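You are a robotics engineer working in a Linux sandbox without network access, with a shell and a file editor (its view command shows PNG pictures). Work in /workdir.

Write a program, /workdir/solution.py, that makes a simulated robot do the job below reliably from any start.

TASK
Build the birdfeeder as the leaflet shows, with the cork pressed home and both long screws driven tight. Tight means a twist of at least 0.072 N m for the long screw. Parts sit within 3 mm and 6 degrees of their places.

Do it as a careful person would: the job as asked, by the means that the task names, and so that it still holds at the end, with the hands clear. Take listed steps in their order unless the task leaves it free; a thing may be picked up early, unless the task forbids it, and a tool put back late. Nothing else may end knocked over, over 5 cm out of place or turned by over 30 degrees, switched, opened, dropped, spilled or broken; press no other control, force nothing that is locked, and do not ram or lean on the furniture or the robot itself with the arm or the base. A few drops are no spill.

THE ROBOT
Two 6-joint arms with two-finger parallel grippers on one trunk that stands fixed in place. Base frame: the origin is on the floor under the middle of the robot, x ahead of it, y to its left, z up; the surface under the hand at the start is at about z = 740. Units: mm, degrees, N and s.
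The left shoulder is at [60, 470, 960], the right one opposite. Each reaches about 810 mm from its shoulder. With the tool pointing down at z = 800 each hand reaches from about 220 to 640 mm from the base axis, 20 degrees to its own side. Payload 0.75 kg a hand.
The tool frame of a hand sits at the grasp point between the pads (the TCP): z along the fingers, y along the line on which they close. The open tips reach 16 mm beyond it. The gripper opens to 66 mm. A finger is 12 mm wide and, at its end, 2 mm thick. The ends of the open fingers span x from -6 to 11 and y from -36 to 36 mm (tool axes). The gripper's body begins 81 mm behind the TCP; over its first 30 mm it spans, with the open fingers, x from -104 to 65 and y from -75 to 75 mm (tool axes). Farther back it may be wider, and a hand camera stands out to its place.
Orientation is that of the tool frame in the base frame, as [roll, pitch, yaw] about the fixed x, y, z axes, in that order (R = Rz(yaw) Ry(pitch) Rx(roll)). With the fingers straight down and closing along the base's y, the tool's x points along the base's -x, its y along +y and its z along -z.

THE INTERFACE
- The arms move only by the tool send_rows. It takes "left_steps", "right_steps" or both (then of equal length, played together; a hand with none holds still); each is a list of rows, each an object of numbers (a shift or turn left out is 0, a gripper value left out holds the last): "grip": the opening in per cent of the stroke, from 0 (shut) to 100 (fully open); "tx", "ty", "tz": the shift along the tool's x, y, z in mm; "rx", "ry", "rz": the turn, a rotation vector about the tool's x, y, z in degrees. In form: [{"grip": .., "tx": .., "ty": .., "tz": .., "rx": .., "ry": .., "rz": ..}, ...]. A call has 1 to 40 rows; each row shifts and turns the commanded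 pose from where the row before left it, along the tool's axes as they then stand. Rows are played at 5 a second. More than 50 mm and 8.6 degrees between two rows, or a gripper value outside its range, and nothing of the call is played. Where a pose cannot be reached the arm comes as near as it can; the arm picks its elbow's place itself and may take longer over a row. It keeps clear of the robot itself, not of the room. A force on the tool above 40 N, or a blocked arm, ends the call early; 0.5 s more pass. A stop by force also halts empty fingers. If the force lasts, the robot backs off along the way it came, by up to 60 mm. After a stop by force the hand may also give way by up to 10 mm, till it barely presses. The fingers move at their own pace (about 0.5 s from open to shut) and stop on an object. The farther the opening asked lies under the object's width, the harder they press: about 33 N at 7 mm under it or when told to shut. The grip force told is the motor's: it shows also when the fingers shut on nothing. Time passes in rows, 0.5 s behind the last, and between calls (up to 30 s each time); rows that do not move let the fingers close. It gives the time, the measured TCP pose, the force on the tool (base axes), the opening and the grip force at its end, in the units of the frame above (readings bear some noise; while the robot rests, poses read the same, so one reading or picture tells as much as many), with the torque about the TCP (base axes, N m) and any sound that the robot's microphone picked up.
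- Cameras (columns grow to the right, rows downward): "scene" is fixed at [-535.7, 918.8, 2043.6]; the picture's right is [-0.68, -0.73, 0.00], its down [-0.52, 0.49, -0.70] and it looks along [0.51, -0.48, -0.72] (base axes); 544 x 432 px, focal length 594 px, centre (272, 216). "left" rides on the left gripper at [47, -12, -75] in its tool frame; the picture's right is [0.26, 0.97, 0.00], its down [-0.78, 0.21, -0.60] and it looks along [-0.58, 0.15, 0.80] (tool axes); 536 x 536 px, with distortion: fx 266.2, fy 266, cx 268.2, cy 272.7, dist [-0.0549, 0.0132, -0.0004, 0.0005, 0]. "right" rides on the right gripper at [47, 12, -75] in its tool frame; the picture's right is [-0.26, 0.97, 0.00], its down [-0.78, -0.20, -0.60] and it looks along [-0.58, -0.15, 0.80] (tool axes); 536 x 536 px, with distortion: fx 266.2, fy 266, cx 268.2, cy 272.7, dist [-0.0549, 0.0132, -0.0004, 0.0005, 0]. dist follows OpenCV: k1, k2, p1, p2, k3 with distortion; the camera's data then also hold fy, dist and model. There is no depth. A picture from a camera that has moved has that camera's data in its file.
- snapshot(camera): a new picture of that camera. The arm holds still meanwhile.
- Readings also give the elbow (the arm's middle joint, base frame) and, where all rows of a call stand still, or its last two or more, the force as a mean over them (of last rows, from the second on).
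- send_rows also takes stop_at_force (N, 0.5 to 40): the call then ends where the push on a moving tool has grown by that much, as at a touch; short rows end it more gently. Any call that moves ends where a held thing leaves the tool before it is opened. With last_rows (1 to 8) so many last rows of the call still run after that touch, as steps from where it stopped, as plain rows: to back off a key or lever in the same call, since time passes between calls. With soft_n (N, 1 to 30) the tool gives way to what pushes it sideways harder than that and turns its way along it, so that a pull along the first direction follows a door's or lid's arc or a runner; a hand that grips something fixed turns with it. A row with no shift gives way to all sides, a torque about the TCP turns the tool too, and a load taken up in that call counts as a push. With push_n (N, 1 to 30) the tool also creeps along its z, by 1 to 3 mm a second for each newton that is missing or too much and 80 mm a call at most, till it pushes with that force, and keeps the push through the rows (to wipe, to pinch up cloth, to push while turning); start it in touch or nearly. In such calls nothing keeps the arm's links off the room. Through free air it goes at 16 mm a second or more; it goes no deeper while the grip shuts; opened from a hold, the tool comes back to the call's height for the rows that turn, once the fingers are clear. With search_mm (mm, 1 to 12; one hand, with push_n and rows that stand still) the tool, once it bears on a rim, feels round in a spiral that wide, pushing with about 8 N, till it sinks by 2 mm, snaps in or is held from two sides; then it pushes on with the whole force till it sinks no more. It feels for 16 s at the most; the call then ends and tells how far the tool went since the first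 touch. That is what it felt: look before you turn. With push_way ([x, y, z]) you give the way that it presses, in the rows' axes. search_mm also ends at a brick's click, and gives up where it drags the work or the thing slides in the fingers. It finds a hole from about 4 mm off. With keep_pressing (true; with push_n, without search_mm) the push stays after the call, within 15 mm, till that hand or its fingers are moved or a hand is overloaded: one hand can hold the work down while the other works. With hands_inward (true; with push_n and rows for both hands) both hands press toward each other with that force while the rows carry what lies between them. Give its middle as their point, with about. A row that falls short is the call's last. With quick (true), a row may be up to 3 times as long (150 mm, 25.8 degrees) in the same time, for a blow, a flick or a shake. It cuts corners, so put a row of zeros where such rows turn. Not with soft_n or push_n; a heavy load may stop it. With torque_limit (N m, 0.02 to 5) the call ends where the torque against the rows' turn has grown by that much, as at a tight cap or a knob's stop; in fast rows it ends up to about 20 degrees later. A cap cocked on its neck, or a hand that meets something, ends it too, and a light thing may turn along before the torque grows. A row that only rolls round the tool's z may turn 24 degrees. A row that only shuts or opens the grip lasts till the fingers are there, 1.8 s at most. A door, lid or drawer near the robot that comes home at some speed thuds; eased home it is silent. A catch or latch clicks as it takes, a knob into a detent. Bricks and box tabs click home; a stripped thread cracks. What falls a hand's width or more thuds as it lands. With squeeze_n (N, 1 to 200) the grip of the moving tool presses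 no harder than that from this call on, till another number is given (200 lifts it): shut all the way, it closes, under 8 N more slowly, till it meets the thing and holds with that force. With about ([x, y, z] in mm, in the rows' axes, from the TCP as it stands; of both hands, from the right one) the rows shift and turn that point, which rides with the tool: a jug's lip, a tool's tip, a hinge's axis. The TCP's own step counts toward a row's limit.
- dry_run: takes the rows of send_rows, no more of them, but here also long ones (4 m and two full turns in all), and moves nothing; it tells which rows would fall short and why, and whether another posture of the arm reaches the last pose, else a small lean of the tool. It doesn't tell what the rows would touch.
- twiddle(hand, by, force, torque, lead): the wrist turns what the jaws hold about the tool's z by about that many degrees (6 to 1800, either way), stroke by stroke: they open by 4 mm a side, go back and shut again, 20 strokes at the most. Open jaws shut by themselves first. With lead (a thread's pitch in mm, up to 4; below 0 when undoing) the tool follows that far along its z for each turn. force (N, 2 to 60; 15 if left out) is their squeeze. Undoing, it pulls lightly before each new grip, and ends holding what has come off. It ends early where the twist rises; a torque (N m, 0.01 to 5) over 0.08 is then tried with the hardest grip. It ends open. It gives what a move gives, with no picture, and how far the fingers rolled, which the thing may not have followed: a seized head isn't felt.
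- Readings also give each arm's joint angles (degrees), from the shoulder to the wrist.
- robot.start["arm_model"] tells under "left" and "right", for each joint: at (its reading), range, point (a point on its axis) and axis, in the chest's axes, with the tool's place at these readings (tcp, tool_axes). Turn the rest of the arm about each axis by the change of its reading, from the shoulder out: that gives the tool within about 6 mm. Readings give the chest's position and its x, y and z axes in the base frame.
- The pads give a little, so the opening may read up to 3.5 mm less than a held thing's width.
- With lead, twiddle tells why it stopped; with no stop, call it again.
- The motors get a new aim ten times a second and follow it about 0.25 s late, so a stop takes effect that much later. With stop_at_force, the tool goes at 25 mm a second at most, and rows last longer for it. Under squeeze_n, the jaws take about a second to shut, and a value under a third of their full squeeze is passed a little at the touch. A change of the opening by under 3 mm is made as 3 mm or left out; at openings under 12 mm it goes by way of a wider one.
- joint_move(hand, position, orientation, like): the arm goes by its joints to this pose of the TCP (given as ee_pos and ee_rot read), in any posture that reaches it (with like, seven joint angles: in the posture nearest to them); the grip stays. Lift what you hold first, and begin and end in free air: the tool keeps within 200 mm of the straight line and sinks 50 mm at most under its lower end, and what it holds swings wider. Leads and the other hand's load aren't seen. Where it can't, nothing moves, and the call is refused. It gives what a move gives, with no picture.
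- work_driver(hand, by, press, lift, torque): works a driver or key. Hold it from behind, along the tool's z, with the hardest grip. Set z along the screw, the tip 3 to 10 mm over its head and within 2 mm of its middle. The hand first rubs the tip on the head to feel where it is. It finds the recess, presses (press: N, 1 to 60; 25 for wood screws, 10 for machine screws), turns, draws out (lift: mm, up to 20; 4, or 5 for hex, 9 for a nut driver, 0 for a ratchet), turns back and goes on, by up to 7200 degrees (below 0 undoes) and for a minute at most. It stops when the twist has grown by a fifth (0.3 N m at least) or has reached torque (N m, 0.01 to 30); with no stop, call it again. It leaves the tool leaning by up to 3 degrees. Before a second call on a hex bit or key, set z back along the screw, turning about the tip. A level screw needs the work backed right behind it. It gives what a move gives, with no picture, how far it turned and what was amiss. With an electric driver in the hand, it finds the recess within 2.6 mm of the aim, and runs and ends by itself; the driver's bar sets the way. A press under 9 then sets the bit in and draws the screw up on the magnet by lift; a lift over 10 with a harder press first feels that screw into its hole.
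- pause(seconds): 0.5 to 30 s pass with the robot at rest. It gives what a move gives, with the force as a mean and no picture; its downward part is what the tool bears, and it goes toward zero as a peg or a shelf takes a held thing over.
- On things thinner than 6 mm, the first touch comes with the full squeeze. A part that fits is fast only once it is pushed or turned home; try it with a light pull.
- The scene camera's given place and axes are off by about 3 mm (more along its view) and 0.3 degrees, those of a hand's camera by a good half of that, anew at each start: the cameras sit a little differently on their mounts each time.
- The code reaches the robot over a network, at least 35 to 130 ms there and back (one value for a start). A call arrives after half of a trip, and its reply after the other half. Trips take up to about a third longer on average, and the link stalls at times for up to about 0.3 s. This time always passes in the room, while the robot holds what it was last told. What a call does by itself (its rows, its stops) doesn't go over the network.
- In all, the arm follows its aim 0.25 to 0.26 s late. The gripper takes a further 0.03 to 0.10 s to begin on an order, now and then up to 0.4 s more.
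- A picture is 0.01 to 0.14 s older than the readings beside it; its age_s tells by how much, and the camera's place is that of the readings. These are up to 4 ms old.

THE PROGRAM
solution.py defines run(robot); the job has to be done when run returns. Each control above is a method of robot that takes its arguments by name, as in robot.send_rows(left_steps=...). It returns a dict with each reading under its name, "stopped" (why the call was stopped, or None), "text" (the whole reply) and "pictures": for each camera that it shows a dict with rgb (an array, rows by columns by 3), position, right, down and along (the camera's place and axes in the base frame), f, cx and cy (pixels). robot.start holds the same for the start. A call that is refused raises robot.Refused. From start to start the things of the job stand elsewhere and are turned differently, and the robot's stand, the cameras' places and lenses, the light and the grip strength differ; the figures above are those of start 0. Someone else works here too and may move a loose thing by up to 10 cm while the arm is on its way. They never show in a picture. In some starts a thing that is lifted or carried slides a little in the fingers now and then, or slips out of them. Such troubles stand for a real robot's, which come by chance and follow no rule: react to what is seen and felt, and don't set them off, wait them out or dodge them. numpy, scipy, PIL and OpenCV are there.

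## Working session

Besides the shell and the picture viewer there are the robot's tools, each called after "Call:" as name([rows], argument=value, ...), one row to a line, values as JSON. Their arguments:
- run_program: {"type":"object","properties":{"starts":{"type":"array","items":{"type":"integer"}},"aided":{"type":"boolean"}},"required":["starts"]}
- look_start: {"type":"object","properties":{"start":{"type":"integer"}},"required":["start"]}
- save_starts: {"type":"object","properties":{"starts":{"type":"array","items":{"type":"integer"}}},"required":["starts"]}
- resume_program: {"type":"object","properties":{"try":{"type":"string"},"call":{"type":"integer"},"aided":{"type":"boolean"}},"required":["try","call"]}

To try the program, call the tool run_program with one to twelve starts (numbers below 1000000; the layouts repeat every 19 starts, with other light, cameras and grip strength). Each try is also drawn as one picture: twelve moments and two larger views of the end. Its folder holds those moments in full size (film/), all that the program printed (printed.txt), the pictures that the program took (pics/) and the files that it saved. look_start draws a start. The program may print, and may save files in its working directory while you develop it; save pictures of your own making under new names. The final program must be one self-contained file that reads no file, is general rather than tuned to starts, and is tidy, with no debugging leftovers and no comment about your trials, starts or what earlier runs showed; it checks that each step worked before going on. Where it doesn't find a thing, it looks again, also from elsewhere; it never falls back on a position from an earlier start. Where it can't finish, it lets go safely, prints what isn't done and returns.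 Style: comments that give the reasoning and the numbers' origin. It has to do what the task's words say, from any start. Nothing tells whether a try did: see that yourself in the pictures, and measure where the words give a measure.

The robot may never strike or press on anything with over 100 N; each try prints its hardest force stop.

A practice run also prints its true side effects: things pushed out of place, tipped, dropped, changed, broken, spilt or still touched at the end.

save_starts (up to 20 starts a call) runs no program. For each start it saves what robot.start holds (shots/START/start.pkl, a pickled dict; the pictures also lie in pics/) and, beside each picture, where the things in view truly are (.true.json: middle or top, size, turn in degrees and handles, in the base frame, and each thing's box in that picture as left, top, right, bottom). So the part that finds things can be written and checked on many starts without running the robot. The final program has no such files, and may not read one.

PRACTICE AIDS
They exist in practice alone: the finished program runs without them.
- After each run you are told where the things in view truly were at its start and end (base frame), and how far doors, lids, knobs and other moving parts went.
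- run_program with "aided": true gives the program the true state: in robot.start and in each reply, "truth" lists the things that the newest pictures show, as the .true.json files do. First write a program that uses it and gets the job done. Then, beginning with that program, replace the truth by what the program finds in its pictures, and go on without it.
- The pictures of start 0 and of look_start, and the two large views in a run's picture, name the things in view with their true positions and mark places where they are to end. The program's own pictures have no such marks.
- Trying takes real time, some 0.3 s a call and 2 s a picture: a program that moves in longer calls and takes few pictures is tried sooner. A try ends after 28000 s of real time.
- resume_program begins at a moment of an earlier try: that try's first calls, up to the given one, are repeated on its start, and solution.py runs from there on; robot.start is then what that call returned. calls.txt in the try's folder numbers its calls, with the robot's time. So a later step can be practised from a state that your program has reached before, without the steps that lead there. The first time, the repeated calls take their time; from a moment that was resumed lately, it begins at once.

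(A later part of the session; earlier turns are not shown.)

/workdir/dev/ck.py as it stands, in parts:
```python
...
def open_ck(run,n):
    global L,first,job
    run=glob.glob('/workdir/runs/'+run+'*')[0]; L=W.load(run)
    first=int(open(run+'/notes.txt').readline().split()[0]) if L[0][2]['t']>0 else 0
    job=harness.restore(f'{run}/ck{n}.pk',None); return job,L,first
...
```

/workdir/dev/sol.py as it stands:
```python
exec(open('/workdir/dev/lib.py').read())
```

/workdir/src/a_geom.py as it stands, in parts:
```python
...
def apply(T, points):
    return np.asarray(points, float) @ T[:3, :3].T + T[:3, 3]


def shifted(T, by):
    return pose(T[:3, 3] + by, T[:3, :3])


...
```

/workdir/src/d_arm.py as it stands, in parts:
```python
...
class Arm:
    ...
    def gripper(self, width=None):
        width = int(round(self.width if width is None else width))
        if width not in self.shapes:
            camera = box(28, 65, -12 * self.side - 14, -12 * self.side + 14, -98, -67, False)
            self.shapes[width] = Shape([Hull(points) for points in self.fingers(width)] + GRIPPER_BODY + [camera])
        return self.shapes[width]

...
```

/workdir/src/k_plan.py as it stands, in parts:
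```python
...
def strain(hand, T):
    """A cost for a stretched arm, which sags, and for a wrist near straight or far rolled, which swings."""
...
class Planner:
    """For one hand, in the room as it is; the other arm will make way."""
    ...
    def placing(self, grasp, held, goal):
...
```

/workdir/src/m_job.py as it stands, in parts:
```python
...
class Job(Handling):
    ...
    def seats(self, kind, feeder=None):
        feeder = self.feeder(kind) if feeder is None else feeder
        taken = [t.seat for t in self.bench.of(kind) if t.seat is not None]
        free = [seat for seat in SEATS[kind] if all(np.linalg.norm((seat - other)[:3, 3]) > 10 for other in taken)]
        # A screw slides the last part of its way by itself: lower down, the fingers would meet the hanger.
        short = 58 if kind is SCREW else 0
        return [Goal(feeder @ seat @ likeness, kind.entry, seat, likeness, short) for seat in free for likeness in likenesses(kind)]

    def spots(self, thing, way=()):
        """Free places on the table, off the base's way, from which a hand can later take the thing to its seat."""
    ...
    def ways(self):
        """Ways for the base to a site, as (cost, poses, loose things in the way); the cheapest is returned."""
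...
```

Call:
run_program(starts=[128,129,130,131,132,133,134,135,136,137,138,140], aided=true)

```text
start 128: the program ran to its end; ended at 1258 s after 511 calls; force stops 0; side effects: none; picture: runs/043_start128/film.png
truly, at the start (base frame, mm): feeder base middle [429.0, -16.0, 754.0], turned -81.0 degrees; seed wedge middle [247.0, -9.0, 756.0], turned -103.0 degrees; feeder gable middle [533.0, 421.0, 790.0], turned -55.0 degrees; clear pane middle [460.0, 215.0, 782.0], turned -90.0 degrees; feeder perch middle [250.0, 210.0, 746.0], turned -73.0 degrees; feeder gable middle [264.0, 389.0, 790.0], turned -87.0 degrees; clear pane middle [520.0, 215.0, 782.0], turned -90.0 degrees; feeder perch middle [379.0, 244.0, 746.0], turned -91.0 degrees; green feeder roof middle [303.0, -339.0, 761.0], turned -97.0 degrees; feeder hanger middle [446.0, -258.0, 771.0], turned -83.0 degrees; filler cork middle [592.0, 11.0, 752.0], turned -2.0 degrees; long screw middle [530.0, -210.0, 812.0], turned -90.0 degrees; long screw middle [530.0, -260.0, 812.0], turned -90.0 degrees; electric cross screwdriver middle [529.0, -383.0, 899.0], turned -90.0 degrees; cross screwdriver middle [530.0, -466.0, 841.0], turned -90.0 degrees
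truly, at the end (base frame, mm): feeder base middle [333.0, -166.0, 754.0], turned -92.0 degrees; seed wedge middle [333.0, -166.0, 772.0], turned -92.0 degrees; feeder gable middle [336.0, -91.0, 806.0], turned -92.0 degrees; feeder perch middle [239.0, -162.0, 756.0], turned -92.0 degrees; feeder gable middle [331.0, -241.0, 806.0], turned 88.0 degrees; clear pane middle [297.0, -164.0, 812.0], turned -92.0 degrees; feeder perch middle [427.0, -168.0, 756.0], turned -92.0 degrees; green feeder roof middle [334.0, -165.0, 853.0], turned -92.0 degrees; feeder hanger middle [334.0, -165.0, 905.0], turned 87.0 degrees; filler cork middle [334.0, -165.0, 874.0], turned -3.0 degrees; long screw middle [335.0, -91.0, 815.0], turned -130.0 degrees; long screw middle [331.0, -241.0, 815.0], turned -16.0 degrees; electric cross screwdriver middle [528.0, -380.0, 899.0], turned -90.0 degrees; cross screwdriver middle [530.0, -466.0, 841.0], turned -90.0 degrees; way bar (green end pushed in: it drives in; red: o middle [524.0, -381.0, 848.0], slid to 5.0 (shut -5.0, open 5.0); electric cross screwdriver shaft middle [530.0, -382.0, 795.0], turned to -6165.0 degrees (shut 0.0, open 360.0)
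truly, parts that move: electric cross screwdriver shaft turns from 0 (shut) to 360 (open) degrees: 0 at the start, -6165 to 0 on the way, -6165 at the end; way bar (green end pushed in: it drives in; red: o slides from -5 (shut) to 5 (open) mm: 5 at the start, 5 to 5 on the way, 5 at the end
The birdfeeder is built.
calls 511 sim 1258 real 1443 cpu 118 MB 386

start 129: the program ran to its end; ended at 656 s after 262 calls; force stops 0; side effects: none; picture: runs/043_start129/film.png
truly, at the start (base frame, mm): feeder base middle [537.0, 51.0, 754.0], turned -4.0 degrees; seed wedge middle [289.0, 132.0, 756.0], turned -87.0 degrees; feeder gable middle [651.0, 432.0, 790.0], turned -80.0 degrees; clear pane middle [510.0, 315.0, 782.0], turned -90.0 degrees; feeder perch middle [275.0, 340.0, 746.0], turned -89.0 degrees; feeder gable middle [509.0, 474.0, 790.0], turned -100.0 degrees; clear pane middle [570.0, 315.0, 782.0], turned -90.0 degrees; feeder perch middle [445.0, 295.0, 746.0], turned -94.0 degrees; green feeder roof middle [365.0, -224.0, 761.0], turned -92.0 degrees; feeder hanger middle [512.0, -234.0, 771.0], turned 85.0 degrees; filler cork middle [363.0, -7.0, 752.0], turned -125.0 degrees; long screw middle [580.0, -110.0, 812.0], turned -90.0 degrees; long screw middle [580.0, -160.0, 812.0], turned -90.0 degrees; electric cross screwdriver middle [579.0, -282.0, 899.0], turned -90.0 degrees; way bar (green end pushed in: it drives in; red: o middle [574.0, -282.0, 848.0], slid to 5.0 (shut -5.0, open 5.0); electric cross screwdriver shaft middle [580.0, -282.0, 795.0], turned to 0.0 degrees (shut 0.0, open 360.0)
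truly, at the end (base frame, mm): feeder base middle [344.0, 12.0, 754.0], turned 91.0 degrees; seed wedge middle [343.0, 12.0, 772.0], turned -89.0 degrees; feeder gable middle [651.0, 432.0, 790.0], turned -80.0 degrees; clear pane middle [510.0, 315.0, 782.0], turned -90.0 degrees; feeder perch middle [275.0, 340.0, 746.0], turned -89.0 degrees; feeder gable middle [509.0, 474.0, 790.0], turned -100.0 degrees; clear pane middle [570.0, 315.0, 782.0], turned -90.0 degrees; feeder perch middle [249.0, 12.0, 756.0], turned -89.0 degrees; green feeder roof middle [365.0, -224.0, 761.0], turned -92.0 degrees; feeder hanger middle [512.0, -234.0, 771.0], turned 85.0 degrees; filler cork middle [338.0, 200.0, 752.0], turned -123.0 degrees; long screw middle [580.0, -110.0, 812.0], turned -90.0 degrees; long screw middle [580.0, -160.0, 812.0], turned -90.0 degrees; cross screwdriver middle [580.0, -366.0, 841.0], turned -90.0 degrees; electric cross screwdriver middle [579.0, -282.0, 899.0], turned -90.0 degrees
truly, parts that move: way bar (green end pushed in: it drives in; red: o slides from -5 (shut) to 5 (open) mm: 5 at the start, 5 to 5 on the way, 5 at the end; electric cross screwdriver shaft turns from 0 (shut) to 360 (open) degrees: 0 at the start, 0 to 0 on the way, 0 at the end
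the perch: the perch is lost
Stopped: gave up on the perch. Not done: fitting the perch, fitting the gable, fitting the pane, fitting the roof, fitting the cork, pressing the cork, fitting the hanger, fitting the screw, driving the screws.
calls 262 sim 656 real 700 cpu 74 MB 385

start 130: the program ran to its end; ended at 1398 s after 598 calls; force stops 0; side effects: none; picture: runs/043_start130/film.png
truly, at the start (base frame, mm): feeder base middle [508.0, 32.0, 754.0], turned -96.0 degrees; seed wedge middle [324.0, -26.0, 756.0], turned -58.0 degrees; feeder gable middle [566.0, 476.0, 790.0], turned -120.0 degrees; clear pane middle [510.0, 265.0, 782.0], turned -90.0 degrees; feeder perch middle [295.0, 291.0, 746.0], turned -96.0 degrees; feeder gable middle [382.0, 471.0, 790.0], turned -89.0 degrees; clear pane middle [570.0, 265.0, 782.0], turned -90.0 degrees; feeder perch middle [431.0, 274.0, 746.0], turned -95.0 degrees; green feeder roof middle [346.0, -261.0, 761.0], turned -94.0 degrees; feeder hanger middle [649.0, -198.0, 771.0], turned -115.0 degrees; filler cork middle [493.0, -221.0, 752.0], turned -66.0 degrees; long screw middle [580.0, -160.0, 812.0], turned -90.0 degrees; long screw middle [580.0, -210.0, 812.0], turned -90.0 degrees; electric cross screwdriver middle [579.0, -332.0, 899.0], turned -90.0 degrees; way bar (green end pushed in: it drives in; red: o middle [574.0, -332.0, 848.0], slid to 5.0 (shut -5.0, open 5.0); electric cross screwdriver shaft middle [580.0, -332.0, 795.0], turned to 0.0 degrees (shut 0.0, open 360.0)
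truly, at the end (base frame, mm): feeder base middle [340.0, -166.0, 754.0], turned -92.0 degrees; seed wedge middle [340.0, -165.0, 772.0], turned -92.0 degrees; feeder gable middle [343.0, -91.0, 806.0], turned -92.0 degrees; feeder perch middle [246.0, -162.0, 756.0], turned -92.0 degrees; feeder gable middle [338.0, -241.0, 806.0], turned 88.0 degrees; clear pane middle [305.0, -164.0, 812.0], turned -92.0 degrees; feeder perch middle [434.0, -168.0, 756.0], turned -92.0 degrees; green feeder roof middle [340.0, -165.0, 853.0], turned -92.0 degrees; feeder hanger middle [341.0, -165.0, 905.0], turned -92.0 degrees; filler cork middle [340.0, -165.0, 874.0], turned -37.0 degrees; long screw middle [343.0, -91.0, 815.0], turned -42.0 degrees; long screw middle [338.0, -241.0, 815.0], turned -51.0 degrees; cross screwdriver middle [580.0, -416.0, 841.0], turned -90.0 degrees; electric cross screwdriver middle [579.0, -330.0, 899.0], turned -90.0 degrees; way bar (green end pushed in: it drives in; red: o middle [574.0, -331.0, 848.0], slid to 5.0 (shut -5.0, open 5.0); electric cross screwdriver shaft middle [580.0, -332.0, 795.0], turned to -57585.8 degrees (shut 0.0, open 360.0)
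truly, parts that move: way bar (green end pushed in: it drives in; red: o slides from -5 (shut) to 5 (open) mm: 5 at the start, 5 to 5 on the way, 5 at the end; electric cross screwdriver shaft turns from 0 (shut) to 360 (open) degrees: 0 at the start, -57585.8 to 0 on the way, -57585.8 at the end
The birdfeeder is built.
calls 598 sim 1398 real 1855 cpu 126 MB 388

start 131: the program ran to its end; ended at 1546 s after 673 calls; force stops 0; side effects: none; picture: runs/043_start131/film.png
truly, at the start (base frame, mm): feeder base middle [531.0, 47.0, 754.0], turned 86.0 degrees; seed wedge middle [307.0, 53.0, 756.0], turned -64.0 degrees; feeder gable middle [589.0, 406.0, 790.0], turned -65.0 degrees; clear pane middle [460.0, 265.0, 782.0], turned -90.0 degrees; feeder perch middle [220.0, 287.0, 746.0], turned -93.0 degrees; feeder gable middle [381.0, 448.0, 790.0], turned -115.0 degrees; clear pane middle [520.0, 265.0, 782.0], turned -90.0 degrees; feeder perch middle [393.0, 301.0, 746.0], turned -80.0 degrees; green feeder roof middle [301.0, -242.0, 761.0], turned -92.0 degrees; feeder hanger middle [447.0, -173.0, 771.0], turned -116.0 degrees; filler cork middle [375.0, -49.0, 752.0], turned -91.0 degrees; long screw middle [530.0, -160.0, 812.0], turned -90.0 degrees; long screw middle [530.0, -210.0, 812.0], turned -90.0 degrees; electric cross screwdriver middle [529.0, -332.0, 899.0], turned -90.0 degrees
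truly, at the end (base frame, mm): feeder base middle [345.0, -157.0, 754.0], turned 88.0 degrees; seed wedge middle [344.0, -157.0, 772.0], turned -92.0 degrees; feeder gable middle [348.0, -82.0, 806.0], turned -92.0 degrees; feeder perch middle [439.0, -160.0, 756.0], turned -92.0 degrees; feeder gable middle [342.0, -232.0, 806.0], turned 87.0 degrees; clear pane middle [310.0, -155.0, 812.0], turned -92.0 degrees; feeder perch middle [250.0, -152.0, 756.0], turned -92.0 degrees; green feeder roof middle [345.0, -157.0, 853.0], turned -92.0 degrees; feeder hanger middle [345.0, -157.0, 905.0], turned -92.0 degrees; filler cork middle [345.0, -157.0, 874.0], turned -33.0 degrees; long screw middle [348.0, -82.0, 815.0], turned -163.0 degrees; long screw middle [341.0, -232.0, 815.0], turned 130.0 degrees; electric cross screwdriver middle [527.0, -335.0, 899.0], turned -90.0 degrees; cross screwdriver middle [530.0, -416.0, 841.0], turned -90.0 degrees; way bar (green end pushed in: it drives in; red: o middle [523.0, -334.0, 848.0], slid to 5.0 (shut -5.0, open 5.0); electric cross screwdriver shaft middle [530.0, -333.0, 795.0], turned to -4836.9 degrees (shut 0.0, open 360.0)
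truly, parts that move: electric cross screwdriver shaft turns from 0 (shut) to 360 (open) degrees: 0 at the start, -4836.9 to 0 on the way, -4836.9 at the end; way bar (green end pushed in: it drives in; red: o slides from -5 (shut) to 5 (open) mm: 5 at the start, 5 to 5 on the way, 5 at the end
The birdfeeder is built.
calls 673 sim 1546 real 1742 cpu 131 MB 373

start 132: the program ran to its end; ended at 1276 s after 542 calls; force stops 0; side effects: none; picture: runs/043_start132/film.png
truly, at the start (base frame, mm): feeder base middle [429.0, 10.0, 754.0], turned -114.0 degrees; seed wedge middle [245.0, 53.0, 756.0], turned -87.0 degrees; feeder gable middle [395.0, 445.0, 790.0], turned -56.0 degrees; clear pane middle [410.0, 265.0, 782.0], turned -90.0 degrees; feeder perch middle [205.0, 301.0, 746.0], turned -86.0 degrees; feeder gable middle [281.0, 486.0, 790.0], turned -95.0 degrees; clear pane middle [470.0, 265.0, 782.0], turned -90.0 degrees; feeder perch middle [333.0, 305.0, 746.0], turned -91.0 degrees; green feeder roof middle [266.0, -302.0, 761.0], turned -102.0 degrees; feeder hanger middle [416.0, -241.0, 771.0], turned -95.0 degrees; filler cork middle [245.0, -129.0, 752.0], turned -18.0 degrees; long screw middle [480.0, -160.0, 812.0], turned -90.0 degrees; long screw middle [480.0, -210.0, 812.0], turned -90.0 degrees; electric cross screwdriver middle [479.0, -332.0, 899.0], turned -90.0 degrees; way bar (green end pushed in: it drives in; red: o middle [474.0, -332.0, 848.0], slid to 5.0 (shut -5.0, open 5.0); electric cross screwdriver shaft middle [480.0, -332.0, 795.0], turned to 0.0 degrees (shut 0.0, open 360.0)
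truly, at the end (base frame, mm): feeder base middle [337.0, -162.0, 754.0], turned -92.0 degrees; seed wedge middle [337.0, -161.0, 772.0], turned 88.0 degrees; feeder gable middle [339.0, -86.0, 806.0], turned -92.0 degrees; feeder perch middle [431.0, -164.0, 756.0], turned -91.0 degrees; feeder gable middle [335.0, -236.0, 806.0], turned 88.0 degrees; clear pane middle [301.0, -160.0, 812.0], turned -92.0 degrees; feeder perch middle [243.0, -158.0, 756.0], turned -92.0 degrees; green feeder roof middle [336.0, -161.0, 853.0], turned 88.0 degrees; feeder hanger middle [338.0, -162.0, 905.0], turned -92.0 degrees; filler cork middle [336.0, -161.0, 874.0], turned -49.0 degrees; long screw middle [335.0, -237.0, 815.0], turned -127.0 degrees; long screw middle [339.0, -87.0, 815.0], turned 144.0 degrees; electric cross screwdriver middle [477.0, -333.0, 899.0], turned -90.0 degrees; cross screwdriver middle [480.0, -416.0, 841.0], turned -90.0 degrees; electric cross screwdriver shaft middle [480.0, -333.0, 795.0], turned to -4846.0 degrees (shut 0.0, open 360.0)
truly, parts that move: way bar (green end pushed in: it drives in; red: o slides from -5 (shut) to 5 (open) mm: 5 at the start, 5 to 5 on the way, 5 at the end; electric cross screwdriver shaft turns from 0 (shut) to 360 (open) degrees: 0 at the start, -4846 to 0 on the way, -4846 at the end
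The birdfeeder is built.
calls 542 sim 1276 real 1500 cpu 111 MB 388

start 133: the program ran to its end; ended at 1450 s after 631 calls; force stops 0; side effects: none; picture: runs/043_start133/film.png
truly, at the start (base frame, mm): feeder base middle [447.0, 30.0, 754.0], turned -104.0 degrees; seed wedge middle [261.0, 10.0, 756.0], turned -78.0 degrees; feeder gable middle [453.0, 395.0, 790.0], turned -99.0 degrees; clear pane middle [410.0, 265.0, 782.0], turned -90.0 degrees; feeder perch middle [215.0, 283.0, 746.0], turned -91.0 degrees; feeder gable middle [260.0, 479.0, 790.0], turned -115.0 degrees; clear pane middle [470.0, 265.0, 782.0], turned -90.0 degrees; feeder perch middle [368.0, 313.0, 746.0], turned -92.0 degrees; green feeder roof middle [255.0, -277.0, 761.0], turned -84.0 degrees; feeder hanger middle [411.0, -225.0, 771.0], turned -105.0 degrees; filler cork middle [216.0, 136.0, 752.0], turned 28.0 degrees; long screw middle [480.0, -160.0, 812.0], turned -90.0 degrees; long screw middle [480.0, -210.0, 812.0], turned -90.0 degrees; electric cross screwdriver middle [479.0, -332.0, 899.0], turned -90.0 degrees; way bar (green end pushed in: it drives in; red: o middle [474.0, -332.0, 848.0], slid to 5.0 (shut -5.0, open 5.0); cross screwdriver middle [480.0, -416.0, 841.0], turned -90.0 degrees
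truly, at the end (base frame, mm): feeder base middle [342.0, -163.0, 754.0], turned -91.0 degrees; seed wedge middle [342.0, -163.0, 772.0], turned -91.0 degrees; feeder gable middle [344.0, -88.0, 806.0], turned -91.0 degrees; feeder perch middle [248.0, -161.0, 756.0], turned -91.0 degrees; feeder gable middle [341.0, -238.0, 806.0], turned 89.0 degrees; clear pane middle [306.0, -162.0, 812.0], turned -91.0 degrees; feeder perch middle [436.0, -164.0, 756.0], turned 89.0 degrees; green feeder roof middle [343.0, -163.0, 853.0], turned -91.0 degrees; feeder hanger middle [343.0, -163.0, 905.0], turned -91.0 degrees; filler cork middle [343.0, -163.0, 874.0], turned 58.0 degrees; long screw middle [341.0, -238.0, 815.0], turned -136.0 degrees; long screw middle [343.0, -88.0, 815.0], turned -164.0 degrees; cross screwdriver middle [480.0, -416.0, 841.0], turned -90.0 degrees; electric cross screwdriver middle [481.0, -330.0, 899.0], turned -90.0 degrees; electric cross screwdriver shaft middle [481.0, -332.0, 795.0], turned to -4746.1 degrees (shut 0.0, open 360.0)
truly, parts that move: way bar (green end pushed in: it drives in; red: o slides from -5 (shut) to 5 (open) mm: 5 at the start, 5 to 5 on the way, 5 at the end; electric cross screwdriver shaft turns from 0 (shut) to 360 (open) degrees: 0 at the start, -4746.1 to 0 on the way, -4746.1 at the end
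the gable: the left arm was stopped: stopped in row 8 (left hand): the held thing left the tool; the commanded pose is now the measured one
The birdfeeder is built.
calls 631 sim 1450 real 1704 cpu 125 MB 385

start 134: the program ran to its end; ended at 1305 s after 551 calls; force stops 0; side effects: none; picture: runs/043_start134/film.png
truly, at the start (base frame, mm): feeder base middle [467.0, 62.0, 754.0], turned 90.0 degrees; seed wedge middle [246.0, 108.0, 756.0], turned -82.0 degrees; feeder gable middle [495.0, 433.0, 790.0], turned -121.0 degrees; clear pane middle [460.0, 265.0, 782.0], turned -90.0 degrees; feeder perch middle [261.0, 302.0, 746.0], turned -89.0 degrees; feeder gable middle [364.0, 489.0, 790.0], turned -107.0 degrees; clear pane middle [520.0, 265.0, 782.0], turned -90.0 degrees; feeder perch middle [390.0, 337.0, 746.0], turned -88.0 degrees; green feeder roof middle [312.0, -206.0, 761.0], turned -90.0 degrees; feeder hanger middle [444.0, -233.0, 771.0], turned -96.0 degrees; filler cork middle [489.0, -102.0, 752.0], turned 147.0 degrees; long screw middle [530.0, -160.0, 812.0], turned -90.0 degrees; long screw middle [530.0, -210.0, 812.0], turned -90.0 degrees; electric cross screwdriver middle [529.0, -333.0, 899.0], turned -90.0 degrees; way bar (green end pushed in: it drives in; red: o middle [524.0, -333.0, 848.0], slid to 5.0 (shut -5.0, open 5.0)
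truly, at the end (base frame, mm): feeder base middle [341.0, -154.0, 754.0], turned 90.0 degrees; feeder gable middle [342.0, -79.0, 806.0], turned -90.0 degrees; feeder perch middle [247.0, -153.0, 756.0], turned -90.0 degrees; feeder gable middle [341.0, -229.0, 806.0], turned 90.0 degrees; feeder perch middle [435.0, -154.0, 756.0], turned -90.0 degrees; green feeder roof middle [342.0, -153.0, 853.0], turned -91.0 degrees; feeder hanger middle [342.0, -154.0, 905.0], turned -91.0 degrees; filler cork middle [342.0, -153.0, 874.0], turned -155.0 degrees; long screw middle [342.0, -79.0, 815.0], turned 95.0 degrees; long screw middle [341.0, -229.0, 815.0], turned -130.0 degrees; cross screwdriver middle [530.0, -416.0, 841.0], turned -90.0 degrees; electric cross screwdriver middle [529.0, -331.0, 899.0], turned -91.0 degrees; way bar (green end pushed in: it drives in; red: o middle [524.0, -332.0, 848.0], slid to 5.0 (shut -5.0, open 5.0); electric cross screwdriver shaft middle [530.0, -332.0, 795.0], turned to -24211.8 degrees (shut 0.0, open 360.0)
truly, parts that move: way bar (green end pushed in: it drives in; red: o slides from -5 (shut) to 5 (open) mm: 5 at the start, 5 to 5 on the way, 5 at the end; electric cross screwdriver shaft turns from 0 (shut) to 360 (open) degrees: 0 at the start, -24211.8 to 0 on the way, -24211.8 at the end
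The birdfeeder is built.
calls 551 sim 1305 real 1632 cpu 111 MB 385

start 135: the program ran to its end; ended at 1339 s after 539 calls; force stops 0; side effects: none; picture: runs/043_start135/film.png
truly, at the start (base frame, mm): feeder base middle [532.0, 33.0, 754.0], turned -82.0 degrees; seed wedge middle [254.0, -25.0, 756.0], turned -67.0 degrees; feeder gable middle [478.0, 474.0, 790.0], turned -70.0 degrees; clear pane middle [460.0, 265.0, 782.0], turned -90.0 degrees; feeder perch middle [246.0, 269.0, 746.0], turned -81.0 degrees; feeder gable middle [337.0, 467.0, 790.0], turned -120.0 degrees; clear pane middle [520.0, 265.0, 782.0], turned -90.0 degrees; feeder perch middle [349.0, 290.0, 756.0], turned -90.0 degrees; green feeder roof middle [308.0, -235.0, 761.0], turned -86.0 degrees; feeder hanger middle [467.0, -261.0, 771.0], turned -95.0 degrees; filler cork middle [592.0, -157.0, 752.0], turned -120.0 degrees; long screw middle [530.0, -160.0, 812.0], turned -90.0 degrees; long screw middle [530.0, -210.0, 812.0], turned -90.0 degrees; electric cross screwdriver middle [529.0, -333.0, 899.0], turned -90.0 degrees; way bar (green end pushed in: it drives in; red: o middle [524.0, -333.0, 848.0], slid to 5.0 (shut -5.0, open 5.0); electric cross screwdriver shaft middle [530.0, -333.0, 795.0], turned to 0.0 degrees (shut 0.0, open 360.0)
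truly, at the end (base frame, mm): feeder base middle [341.0, -159.0, 754.0], turned -90.0 degrees; seed wedge middle [340.0, -159.0, 772.0], turned -90.0 degrees; feeder gable middle [341.0, -84.0, 806.0], turned -90.0 degrees; feeder perch middle [246.0, -158.0, 756.0], turned -90.0 degrees; feeder gable middle [341.0, -234.0, 806.0], turned 90.0 degrees; clear pane middle [305.0, -159.0, 812.0], turned -91.0 degrees; feeder perch middle [435.0, -159.0, 756.0], turned -90.0 degrees; green feeder roof middle [340.0, -159.0, 853.0], turned -90.0 degrees; feeder hanger middle [340.0, -159.0, 905.0], turned 89.0 degrees; filler cork middle [340.0, -159.0, 874.0], turned -61.0 degrees; long screw middle [341.0, -234.0, 815.0], turned -130.0 degrees; long screw middle [341.0, -84.0, 815.0], turned -123.0 degrees; electric cross screwdriver middle [527.0, -331.0, 899.0], turned -90.0 degrees; cross screwdriver middle [530.0, -416.0, 841.0], turned -90.0 degrees; way bar (green end pushed in: it drives in; red: o middle [524.0, -332.0, 848.0], slid to 5.0 (shut -5.0, open 5.0); electric cross screwdriver shaft middle [530.0, -332.0, 795.0], turned to -6262.0 degrees (shut 0.0, open 360.0)
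truly, parts that move: way bar (green end pushed in: it drives in; red: o slides from -5 (shut) to 5 (open) mm: 5 at the start, 5 to 5 on the way, 5 at the end; electric cross screwdriver shaft turns from 0 (shut) to 360 (open) degrees: 0 at the start, -6262 to 0 on the way, -6262 at the end
The birdfeeder is built.
calls 539 sim 1339 real 1540 cpu 114 MB 386

start 136: the program ran to its end; ended at 1354 s after 552 calls; force stops 0; side effects: none; picture: runs/043_start136/film.png
truly, at the start (base frame, mm): feeder base middle [498.0, -21.0, 754.0], turned -175.0 degrees; seed wedge middle [408.0, 261.0, 756.0], turned -102.0 degrees; feeder gable middle [512.0, 352.0, 790.0], turned -63.0 degrees; clear pane middle [460.0, 215.0, 782.0], turned -90.0 degrees; feeder perch middle [239.0, 136.0, 746.0], turned -105.0 degrees; feeder gable middle [392.0, 377.0, 790.0], turned -83.0 degrees; clear pane middle [520.0, 215.0, 782.0], turned -90.0 degrees; feeder perch middle [349.0, 240.0, 756.0], turned -90.0 degrees; green feeder roof middle [367.0, -282.0, 761.0], turned -108.0 degrees; feeder hanger middle [671.0, -225.0, 771.0], turned -89.0 degrees; filler cork middle [258.0, -112.0, 752.0], turned -75.0 degrees; long screw middle [530.0, -210.0, 812.0], turned -90.0 degrees; long screw middle [530.0, -260.0, 812.0], turned -90.0 degrees; electric cross screwdriver middle [529.0, -383.0, 899.0], turned -90.0 degrees; cross screwdriver middle [530.0, -466.0, 841.0], turned -90.0 degrees
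truly, at the end (base frame, mm): feeder base middle [338.0, -159.0, 754.0], turned -92.0 degrees; seed wedge middle [339.0, -158.0, 772.0], turned 88.0 degrees; feeder gable middle [341.0, -84.0, 806.0], turned -92.0 degrees; feeder perch middle [433.0, -161.0, 756.0], turned -92.0 degrees; feeder gable middle [336.0, -234.0, 806.0], turned 88.0 degrees; clear pane middle [302.0, -157.0, 812.0], turned -92.0 degrees; feeder perch middle [244.0, -155.0, 756.0], turned -92.0 degrees; green feeder roof middle [338.0, -158.0, 853.0], turned -92.0 degrees; feeder hanger middle [338.0, -158.0, 905.0], turned -92.0 degrees; filler cork middle [338.0, -158.0, 874.0], turned -77.0 degrees; long screw middle [340.0, -84.0, 815.0], turned -133.0 degrees; long screw middle [336.0, -234.0, 815.0], turned -103.0 degrees; electric cross screwdriver middle [527.0, -385.0, 899.0], turned -90.0 degrees; cross screwdriver middle [530.0, -466.0, 841.0], turned -90.0 degrees; way bar (green end pushed in: it drives in; red: o middle [523.0, -384.0, 848.0], slid to 5.0 (shut -5.0, open 5.0); electric cross screwdriver shaft middle [530.0, -383.0, 795.0], turned to -4800.0 degrees (shut 0.0, open 360.0)
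truly, parts that move: way bar (green end pushed in: it drives in; red: o slides from -5 (shut) to 5 (open) mm: 5 at the start, 5 to 5 on the way, 5 at the end; electric cross screwdriver shaft turns from 0 (shut) to 360 (open) degrees: 0 at the start, -4800 to 0 on the way, -4800 at the end
The birdfeeder is built.
calls 552 sim 1354 real 1488 cpu 132 MB 384

start 137: the program ran to its end; ended at 1473 s after 589 calls; force stops 0; side effects: none; picture: runs/043_start137/film.png
truly, at the start (base frame, mm): feeder base middle [511.0, 14.0, 754.0], turned 29.0 degrees; seed wedge middle [309.0, 90.0, 756.0], turned -73.0 degrees; feeder gable middle [456.0, 488.0, 790.0], turned -81.0 degrees; clear pane middle [510.0, 265.0, 782.0], turned -90.0 degrees; feeder perch middle [341.0, 290.0, 756.0], turned -90.0 degrees; feeder gable middle [335.0, 442.0, 790.0], turned -61.0 degrees; clear pane middle [570.0, 265.0, 782.0], turned -90.0 degrees; feeder perch middle [463.0, 290.0, 746.0], turned -88.0 degrees; green feeder roof middle [340.0, -278.0, 761.0], turned -92.0 degrees; feeder hanger middle [466.0, -258.0, 771.0], turned -96.0 degrees; filler cork middle [322.0, -8.0, 752.0], turned -100.0 degrees; long screw middle [580.0, -160.0, 812.0], turned -90.0 degrees; long screw middle [580.0, -210.0, 812.0], turned -90.0 degrees; electric cross screwdriver middle [579.0, -332.0, 899.0], turned -90.0 degrees; way bar (green end pushed in: it drives in; red: o middle [574.0, -332.0, 848.0], slid to 5.0 (shut -5.0, open 5.0); electric cross screwdriver shaft middle [580.0, -332.0, 795.0], turned to 0.0 degrees (shut 0.0, open 360.0)
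truly, at the end (base frame, mm): feeder base middle [333.0, -156.0, 754.0], turned 88.0 degrees; seed wedge middle [333.0, -156.0, 772.0], turned -92.0 degrees; feeder gable middle [335.0, -81.0, 806.0], turned -92.0 degrees; feeder perch middle [238.0, -152.0, 756.0], turned -92.0 degrees; feeder gable middle [330.0, -231.0, 806.0], turned 88.0 degrees; clear pane middle [297.0, -155.0, 812.0], turned -92.0 degrees; feeder perch middle [427.0, -158.0, 756.0], turned -92.0 degrees; green feeder roof middle [333.0, -156.0, 853.0], turned -92.0 degrees; feeder hanger middle [333.0, -157.0, 905.0], turned -92.0 degrees; filler cork middle [333.0, -156.0, 874.0], turned -101.0 degrees; long screw middle [335.0, -81.0, 815.0], turned -127.0 degrees; long screw middle [330.0, -231.0, 815.0], turned 61.0 degrees; cross screwdriver middle [580.0, -416.0, 841.0], turned -90.0 degrees; electric cross screwdriver middle [582.0, -334.0, 899.0], turned -91.0 degrees; way bar (green end pushed in: it drives in; red: o middle [576.0, -333.0, 849.0], slid to 5.0 (shut -5.0, open 5.0); electric cross screwdriver shaft middle [580.0, -333.0, 795.0], turned to -15144.9 degrees (shut 0.0, open 360.0)
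truly, parts that move: way bar (green end pushed in: it drives in; red: o slides from -5 (shut) to 5 (open) mm: 5 at the start, 5 to 5 on the way, 5 at the end; electric cross screwdriver shaft turns from 0 (shut) to 360 (open) degrees: 0 at the start, -15144.9 to 0 on the way, -15144.9 at the end
the roof: the right arm was stopped: stopped in row 8 (right hand): the held thing left the tool; the commanded pose is now the measured one
The birdfeeder is built.
calls 589 sim 1473 real 1630 cpu 127 MB 385

start 138: the program ran to its end; ended at 1319 s after 552 calls; force stops 0; side effects: none; picture: runs/043_start138/film.png
truly, at the start (base frame, mm): feeder base middle [443.0, 48.0, 754.0], turned -79.0 degrees; seed wedge middle [255.0, 87.0, 756.0], turned -109.0 degrees; feeder gable middle [473.0, 521.0, 790.0], turned -72.0 degrees; clear pane middle [460.0, 315.0, 782.0], turned -90.0 degrees; feeder perch middle [244.0, 328.0, 746.0], turned -78.0 degrees; feeder gable middle [309.0, 494.0, 790.0], turned -82.0 degrees; clear pane middle [520.0, 315.0, 782.0], turned -90.0 degrees; feeder perch middle [349.0, 340.0, 756.0], turned -90.0 degrees; green feeder roof middle [305.0, -219.0, 761.0], turned -92.0 degrees; feeder hanger middle [428.0, -191.0, 771.0], turned -85.0 degrees; filler cork middle [403.0, 250.0, 752.0], turned -101.0 degrees; long screw middle [530.0, -110.0, 812.0], turned -90.0 degrees; long screw middle [530.0, -160.0, 812.0], turned -90.0 degrees; electric cross screwdriver middle [529.0, -282.0, 899.0], turned -90.0 degrees; way bar (green end pushed in: it drives in; red: o middle [524.0, -282.0, 848.0], slid to 5.0 (shut -5.0, open 5.0); leaflet middle [717.0, 218.0, 873.0], turned -98.0 degrees
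truly, at the end (base frame, mm): feeder base middle [337.0, -162.0, 754.0], turned -90.0 degrees; seed wedge middle [336.0, -162.0, 772.0], turned -90.0 degrees; feeder gable middle [337.0, -87.0, 806.0], turned -90.0 degrees; feeder perch middle [242.0, -161.0, 756.0], turned -90.0 degrees; feeder gable middle [337.0, -237.0, 806.0], turned 90.0 degrees; clear pane middle [301.0, -162.0, 812.0], turned -90.0 degrees; feeder perch middle [431.0, -162.0, 756.0], turned -90.0 degrees; green feeder roof middle [337.0, -162.0, 853.0], turned -90.0 degrees; feeder hanger middle [338.0, -162.0, 905.0], turned -90.0 degrees; filler cork middle [337.0, -162.0, 874.0], turned -100.0 degrees; long screw middle [337.0, -87.0, 815.0], turned -163.0 degrees; long screw middle [336.0, -237.0, 815.0], turned 150.0 degrees; cross screwdriver middle [530.0, -366.0, 841.0], turned -90.0 degrees; electric cross screwdriver middle [528.0, -282.0, 899.0], turned -90.0 degrees; way bar (green end pushed in: it drives in; red: o middle [524.0, -282.0, 848.0], slid to 5.0 (shut -5.0, open 5.0); electric cross screwdriver shaft middle [530.0, -282.0, 795.0], turned to -22088.7 degrees (shut 0.0, open 360.0)
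truly, parts that move: way bar (green end pushed in: it drives in; red: o slides from -5 (shut) to 5 (open) mm: 5 at the start, 5 to 5 on the way, 5 at the end; electric cross screwdriver shaft turns from 0 (shut) to 360 (open) degrees: 0 at the start, -22088.7 to 0 on the way, -22088.7 at the end
The birdfeeder is built.
calls 552 sim 1319 real 1633 cpu 115 MB 387

start 140: the program ran to its end; ended at 233 s after 86 calls; force stops 0; side effects: feeder wedge is still touched; picture: runs/043_start140/film.png
truly, at the start (base frame, mm): feeder base middle [487.0, 21.0, 754.0], turned -146.0 degrees; seed wedge middle [263.0, 14.0, 756.0], turned -86.0 degrees; feeder gable middle [554.0, 413.0, 790.0], turned -104.0 degrees; clear pane middle [460.0, 265.0, 782.0], turned -90.0 degrees; feeder perch middle [258.0, 306.0, 746.0], turned -93.0 degrees; feeder gable middle [449.0, 487.0, 790.0], turned -106.0 degrees; clear pane middle [520.0, 265.0, 782.0], turned -90.0 degrees; feeder perch middle [414.0, 294.0, 746.0], turned -87.0 degrees; green feeder roof middle [340.0, -299.0, 761.0], turned -89.0 degrees; feeder hanger middle [463.0, -308.0, 771.0], turned -93.0 degrees; filler cork middle [631.0, -182.0, 752.0], turned -16.0 degrees; long screw middle [530.0, -160.0, 812.0], turned -90.0 degrees; long screw middle [530.0, -210.0, 812.0], turned -90.0 degrees; electric cross screwdriver middle [529.0, -332.0, 899.0], turned -90.0 degrees; way bar (green end pushed in: it drives in; red: o middle [524.0, -332.0, 848.0], slid to 5.0 (shut -5.0, open 5.0); cross screwdriver middle [530.0, -416.0, 841.0], turned -90.0 degrees
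truly, at the end (base frame, mm): feeder base middle [483.0, 15.0, 754.0], turned -146.0 degrees; seed wedge middle [484.0, 17.0, 823.0], turned -146.0 degrees; feeder gable middle [554.0, 413.0, 790.0], turned -104.0 degrees; clear pane middle [460.0, 265.0, 782.0], turned -90.0 degrees; feeder perch middle [258.0, 306.0, 746.0], turned -93.0 degrees; feeder gable middle [449.0, 487.0, 790.0], turned -106.0 degrees; clear pane middle [520.0, 265.0, 782.0], turned -90.0 degrees; feeder perch middle [414.0, 294.0, 746.0], turned -87.0 degrees; green feeder roof middle [340.0, -299.0, 761.0], turned -89.0 degrees; feeder hanger middle [463.0, -308.0, 771.0], turned -93.0 degrees; filler cork middle [631.0, -182.0, 752.0], turned -16.0 degrees; long screw middle [530.0, -160.0, 812.0], turned -90.0 degrees; long screw middle [530.0, -210.0, 812.0], turned -90.0 degrees; leaflet middle [756.0, 214.0, 873.0], turned -92.0 degrees; way bar (green end pushed in: it drives in; red: o middle [524.0, -332.0, 848.0], slid to 5.0 (shut -5.0, open 5.0); electric cross screwdriver shaft middle [530.0, -332.0, 795.0], turned to 0.0 degrees (shut 0.0, open 360.0)
truly, parts that move: way bar (green end pushed in: it drives in; red: o slides from -5 (shut) to 5 (open) mm: 5 at the start, 5 to 5 on the way, 5 at the end; electric cross screwdriver shaft turns from 0 (shut) to 360 (open) degrees: 0 at the start, 0 to 0 on the way, 0 at the end
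the base: the wedge does not go in
the base: the wedge is in the way and out of reach
the base: the wedge is in the way and out of reach
the base: the wedge is in the way and out of reach
the base: the wedge is in the way and out of reach
the base: the wedge is in the way and out of reach
the base: the wedge is in the way and out of reach
the base: the wedge is in the way and out of reach
stopped by cfg
calls 86 sim 233 real 418 cpu 40 MB 386
```

```bash
cd /workdir; grep -n "find \|=====\|TROUBLE\|still" runs/043_start129/notes.txt | cut -c1-130 | head -70; tail -32 runs/043_start129/notes.txt | cut -c1-150
```

```text
1: 34   90 find leaflet 0.28188154 0.65 [824.5 336.1 740. ] -91.29
2: 34   90 find leaflet 0.25763413 0.32 [822.3 264.8 740. ] -92.03
3: 34   90 find roof 0.362311 0.64 [ 363.4 -226.  740. ] 88.56
4: 34   90 find driver 0.14630568 0.31 [ 576.5 -287.6 746. ] 14.75
5: 34   90 find driver block 0.23735124 0.45 [ 575.4 -326.6 740. ] 90.11
6: 34   90 find screw block 0.34095123 0.49 [ 580.3 -138.5 740. ] 90.54
7: 34   90 find perch rack 0.40362367 0.51 [367.1 337.8 740. ] 90.08
8: 34   90 find gable 0.31926852 0.61 [506.8 472.5 740. ] -99.75
9: 34   90 find gable 0.17082927 0.56 [649.4 430.6 740. ] -79.57
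10: 34   90 find gable 0.16753852 0.55 [647.5 429.7 740. ] -79.56
11: 34   90 find wedge 0.5575611 0.57 [286.1 130. 740. ] 92.91
12: 34   90 find pane rack 0.33885443 0.51 [537.1 313.3 740. ] 90.09
13: 34   90 find perch 0.605311 0.32 [442.3 294.2 746. ] 84.82
14: 34   90 find perch 0.58027464 0.50 [272.2 338.4 746. ] 91.04
15: 34   90 find cork 0.6046402 0.52 [361.3 -8.8 740. ] 0.00
16: 34   90 find hanger 0.25632122 0.52 [ 510.7 -235.3 740. ] 85.54
17: 34   90 ===== the base
53: 69  182 ===== the base
59: 74  203 ===== the base
60: 81  226 still cork 0.04
61: 81  226 find cork 0.33136126 0.36 [395.1 36.2 740. ] 0.00
76:100  269 ===== the base
89:117  323 ===== the perch
120:145  382 ===== the perch
123:147  388 ===== the perch
124:154  400 still perch 0.45
127:156  405 ===== the perch
128:162  417 still perch 0.37
131:164  422 ===== the perch
132:170  433 still perch 0.40
133:170  433 find perch 0.57163376 0.40 [273.3 338.4 746. ] 91.05
134:177  447 still perch 0.46
135:177  447 find perch 0.6030624 0.46 [273.2 338.5 746. ] 91.03
136:206  511 still perch 0.43
137:206  511 find perch 0.6375413 0.44 [273. 338.7 746. ] 91.09
138:206  511 TROUBLE the perch the perch is lost
139:206  511 ===== the perch
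140:212  527 still perch 0.46
143:215  538 ===== the perch
144:222  553 still perch 0.44
147:224  560 ===== the perch
148:230  571 still perch 0.43
151:232  577 ===== the perch
152:239  593 still perch 0.45
155:241  602 ===== the perch
156:247  614 still perch 0.46
159:249  621 ===== the perch
160:258  637 still perch 0.46
164  422 ===== the perch
170  433 still perch 0.40
170  433 find perch 0.57163376 0.40 [273.3 338.4 746. ] 91.05
177  447 still perch 0.46
177  447 find perch 0.6030624 0.46 [273.2 338.5 746. ] 91.03
206  511 still perch 0.43
206  511 find perch 0.6375413 0.44 [273. 338.7 746. ] 91.09
206  511 TROUBLE the perch the perch is lost
206  511 ===== the perch
212  527 still perch 0.46
212  527 plan perch left cost 5.91 grasp [ 37.4  0. -176.1]  goal [435.2 12.3 755.9] -89.17 0
215  538   see l perch  0 [0. 0. 0. 0. 0. 0.]
215  538 ===== the perch
222  553 still perch 0.44
222  553 plan perch left cost 5.91 grasp [ 37.4  0. -176.1]  goal [435.2 12.3 755.9] -89.17 0
224  560   see l perch  0 [0. 0. 0. 0. 0. 0.]
224  560 ===== the perch
230  571 still perch 0.43
230  571 plan perch left cost 5.91 grasp [ 37.4  0. -176.1]  goal [435.2 12.3 755.9] -89.17 0
232  577   see l perch  0 [0. 0. 0. 0. 0. 0.]
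232  577 ===== the perch
239  593 still perch 0.45
239  593 plan perch left cost 5.91 grasp [ 37.4  0. -176.1]  goal [435.3 12.3 755.9] -89.17 0
241  602   see l perch  0 [0. 0. 0. 0. 0. 0.]
241  602 ===== the perch
247  614 still perch 0.46
247  614 plan perch left cost 5.91 grasp [ 37.4  0. -176.1]  goal [435.3 12.3 755.9] -89.17 0
249  621   see l perch  0 [0. 0. 0. 0. 0. 0.]
249  621 ===== the perch
258  637 still perch 0.46
258  637 plan perch left cost 5.91 grasp [ 37.4  0. -176.1]  goal [435.3 12.3 755.9] -89.17 0
260  642   see l perch  0 [0. 0. 0. 0. 0. 0.]
```

```bash
cd /workdir && python dev/tr.py 043_start140 36 86 wedge,base@ all | cut -c1-330 | head -60
```

```text
36 send  || bas(487 21 754 y-146 t0)
37 snap  see r wedge 344 [-0.24 -0.32 -0.09 0.08 0.01 0.08];  slide wedge 324 242 [6. 0.] 
39 snap  see r wedge MOVED 318 > 391 [ 0.74 -0.06 0.48 0.15 0.04 -0.04];  slide wedge 278 216 [-6. -0.];  settle [-1.04 -1.82 -1.18] 
40 send  settle [-0.22 -1.14 -0.96] 
41 send grip wedge 38.90 [-1.06 -0.34 0.47 0.1 -0.31 -0.35] 
43 snap  see r wedge MOVED 369 > 477 [ 1.03 -0.46 0.64 0.66 -0.14 -0.42] 
44 send  || wed(144 -100 119 y-45 t28) bas(487 21 754 y-146 t0)
45 send  || wed(35 -26 104 y-52 t21) bas(487 21 754 y-146 t0)
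46 send watch left 7 [0.52 0.53 0.55] || wed(4 -0 57 y0 t1) bas(487 21 754 y-146 t0)
47 join  || wed(4 -0 58 y0 t1) bas(487 21 754 y-146 t0)
48 send  || wed(3 -1 60 y0 t1) bas(487 21 754 y-146 t0)
49 snap  || wed(2 -0 60 y0 t1) bas(487 21 754 y-146 t0)
50 snap  see rl base 2637 [-0.79 -0.34 -0. -0.06 -0.03 0.01];  see rl wedge MOVED 492 > 629 [ 0.05 -0.27 0.52 -1.08 0.23 0.19];  off [-2. 0.1 29.6 -1.4 0.4 0.2] sd [0.13 0.12 0.1 
51 join  || wed(4 -0 58 y0 t1) bas(487 21 754 y-146 t0)
52 send  || wed(-1 -4 47 y0 t5) bas(487 21 754 y-146 t0)
54 snap  see rl base 2743 [ 0.32 0.08 0.23 -0.07 -0. -0. ];  see rl wedge 615 [-0.02 -0.01 -0. -0.02 -0.01 -0.01];  off [ 3.18 4.64 17.06 3.03 -3.79 0.4 ] sd [0.09 0.09 0.09 0.19 
55 send  settle [ 0.06 0.23 -0.5 ] || wed(1 -3 45 y0 t5) bas(487 21 754 y-146 t0)
56 send  || wed(-0 -2 37 y0 t1) bas(486 20 754 y-146 t0)
58 snap  see rl base 2465 [-1.47 -0.59 0.01 -0.02 -0.01 0.13];  see rl wedge MOVED 424 > 592 [ 0.26 0.03 0.75 0.62 -0.14 0.18];  off [ 2.17 2.4 6.9 0.92 -0.43 0.03] sd [0.15 0.11 
59 send  || wed(-2 -2 50 y0 t1) bas(486 20 754 y-146 t0)
60 send  || wed(6 -2 43 y0 t5) bas(486 20 754 y-146 t0)
62 snap  see rl base 2278 [-0.57 0.3 0.17 -0.01 -0.02 -0. ];  see rl wedge 617 [-0.04 0.01 -0.06 -0. 0.02 -0. ];  off [-5.68 2.38 13.48 2.79 3.8 0.13] sd [0.1 0.09 0.1 0.19 0.13  
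63 send  settle [ 1.39 0.1 -1.05] || wed(5 -2 44 y0 t5) bas(486 20 754 y-146 t0)
64 send  || wed(-0 0 34 y0 t1) bas(486 19 754 y-146 t0)
66 snap  see rl base 2435 [-0.03 -0.67 -0.16 -0.02 -0.02 0.17];  see rl wedge 494 [ 0.03 0.05 -0.02 0.09 -0.06 0.02];  off [ 1.69 -0.19 3.9 0.3 -0.56 -0.13] sd [0.1 0.08 0.09 0.1 
67 send  || wed(-0 0 47 y0 t1) bas(485 19 754 y-146 t0)
68 send  || wed(-0 -4 44 y0 t5) bas(485 19 754 y-146 t0)
70 snap  see rl base 2606 [-0.96 0.07 -0.16 -0.02 0.04 -0.05];  see rl wedge 535 [-0.01 0. -0.06 -0.01 -0.07 0.01];  off [ 2.62 4.76 14.46 3.28 -3.65 0.24] sd [0.08 0.07 0.08 0.1 
71 send  settle [-0.96 -1.6 -2.22] || wed(1 -2 42 y0 t4) bas(484 18 754 y-146 t0)
72 send  || wed(-2 -3 46 y0 t5) bas(484 18 754 y-146 t0)
73 send  || wed(-1 -1 35 y0 t1) bas(483 16 754 y-146 t0)
75 snap  see rl base 2421 [-3.51 -0.63 0.27 -0.01 -0.01 -0.06];  see rl wedge 514 [-0.01 0.02 0.01 0.05 -0.03 0.01];  off [ 2.13 0.45 5.05 0.27 -0.17 -0.13] sd [0.08 0.07 0.08 0. 
76 send  || wed(1 1 45 y0 t0) bas(483 17 754 y-146 t0)
78 send  || wed(7 -2 44 y0 t5) bas(483 17 754 y-146 t0)
80 snap  see rl base 2347 [ 0.28 0.31 -0.21 -0.01 -0.02 -0.02];  see rl wedge 631 [-0.01 -0.01 0. -0. 0. 0.01];  off [-6.03 3.58 13.53 2.84 3.63 -0.11] sd [0.08 0.07 0.08 0.12 0. 
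81 send  settle [0.01 1.66 0.52] || wed(4 -4 46 y0 t5) bas(483 17 754 y-146 t0)
82 send  || wed(-0 0 34 y0 t1) bas(483 15 754 y-146 t0)
84 snap  see rl base 2366 [-0.97 -1.37 0.1 -0.01 -0.01 0.23];  see rl wedge MOVED 448 > 549 [-0.09 0.11 -0.02 0.25 -1.34 0.06];  off [ 1.79 0.23 3.73 0.4 -1.92 -0.21] sd [0.13 0. 
85 send TROUBLE the base the wedge does not go in || wed(-1 -1 51 y0 t2) bas(483 15 754 y-146 t0)
86 send ===== the base; way 0.94 [338. 30.] []; TROUBLE the base the wedge is in the way and out of reach; ===== the base; way 0.94 [338. 30.] []; TROUBLE the base the wedge is i || wed(-2 -1 83 y0 t2) bas(483 15 754 y-146 t0)
```

```bash
cd /workdir && ls runs/043_start140/*.pk; grep "plan " runs/043_start140/notes.txt; cat > tmp/a.py <<'E'
exec(open('dev/ck.py').read())
job,L,first=open_ck('043_start140',86)
w,=job.bench.of(WEDGE); h=w.parent; print(h.name,h.q,tw(h.grasp.T@w.T))
print('tip in wedge',apply(inv(w.T),h.gripper(40).corners)[:,2].min(),apply(inv(w.T),h.gripper(50).corners)[:,2].min())
way,_=job.ways(); G=job.spots(w,way); print(len(G))
P=Planner(job.bench,h,w)
c=[(strain(h,shifted(g.T@inv(w.T),HOVER*EZ)),P.placing(h.grasp,inv(w.T),g),g.cost) for g in G]
print(np.array(sorted(c))[:8].round(1))
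print([(strain(h,shifted(g.T@inv(w.T),31*EZ)),P.placing(h.grasp,inv(w.T),g)) for g in job.seats(WEDGE)])
E
python tmp/a.py; python dev/ov.py 043_start140 65,66 700 both
```

```text
runs/043_start140/ck35.pk
runs/043_start140/ck86.pk
runs/043_start140/fits.pk
runs/043_start140/log.pk
 35   95 plan wedge right cost 4.74 grasp [ 31.3  0. -177.3]  goal [484.4 18.3 756. ] 33.35 0
right [  51.82   54.06   50.73   -8.92   54.39 -158.19] [ 2.31 -0.14  3.49  0.51 -1.89  0.02]
tip in wedge 3.945392453721265 3.901275617876939
way 0.94 [338. 30.] []
34
[[inf inf 2.5]
 [inf inf 2.5]
 [inf inf 2.5]
 [inf inf 2.5]
 [inf inf 2.6]
 [inf inf 2.6]
 [inf inf 2.6]
 [inf inf 2.6]]
[(np.float64(0.5591939633288209), np.float64(inf)), (inf, inf)]
```

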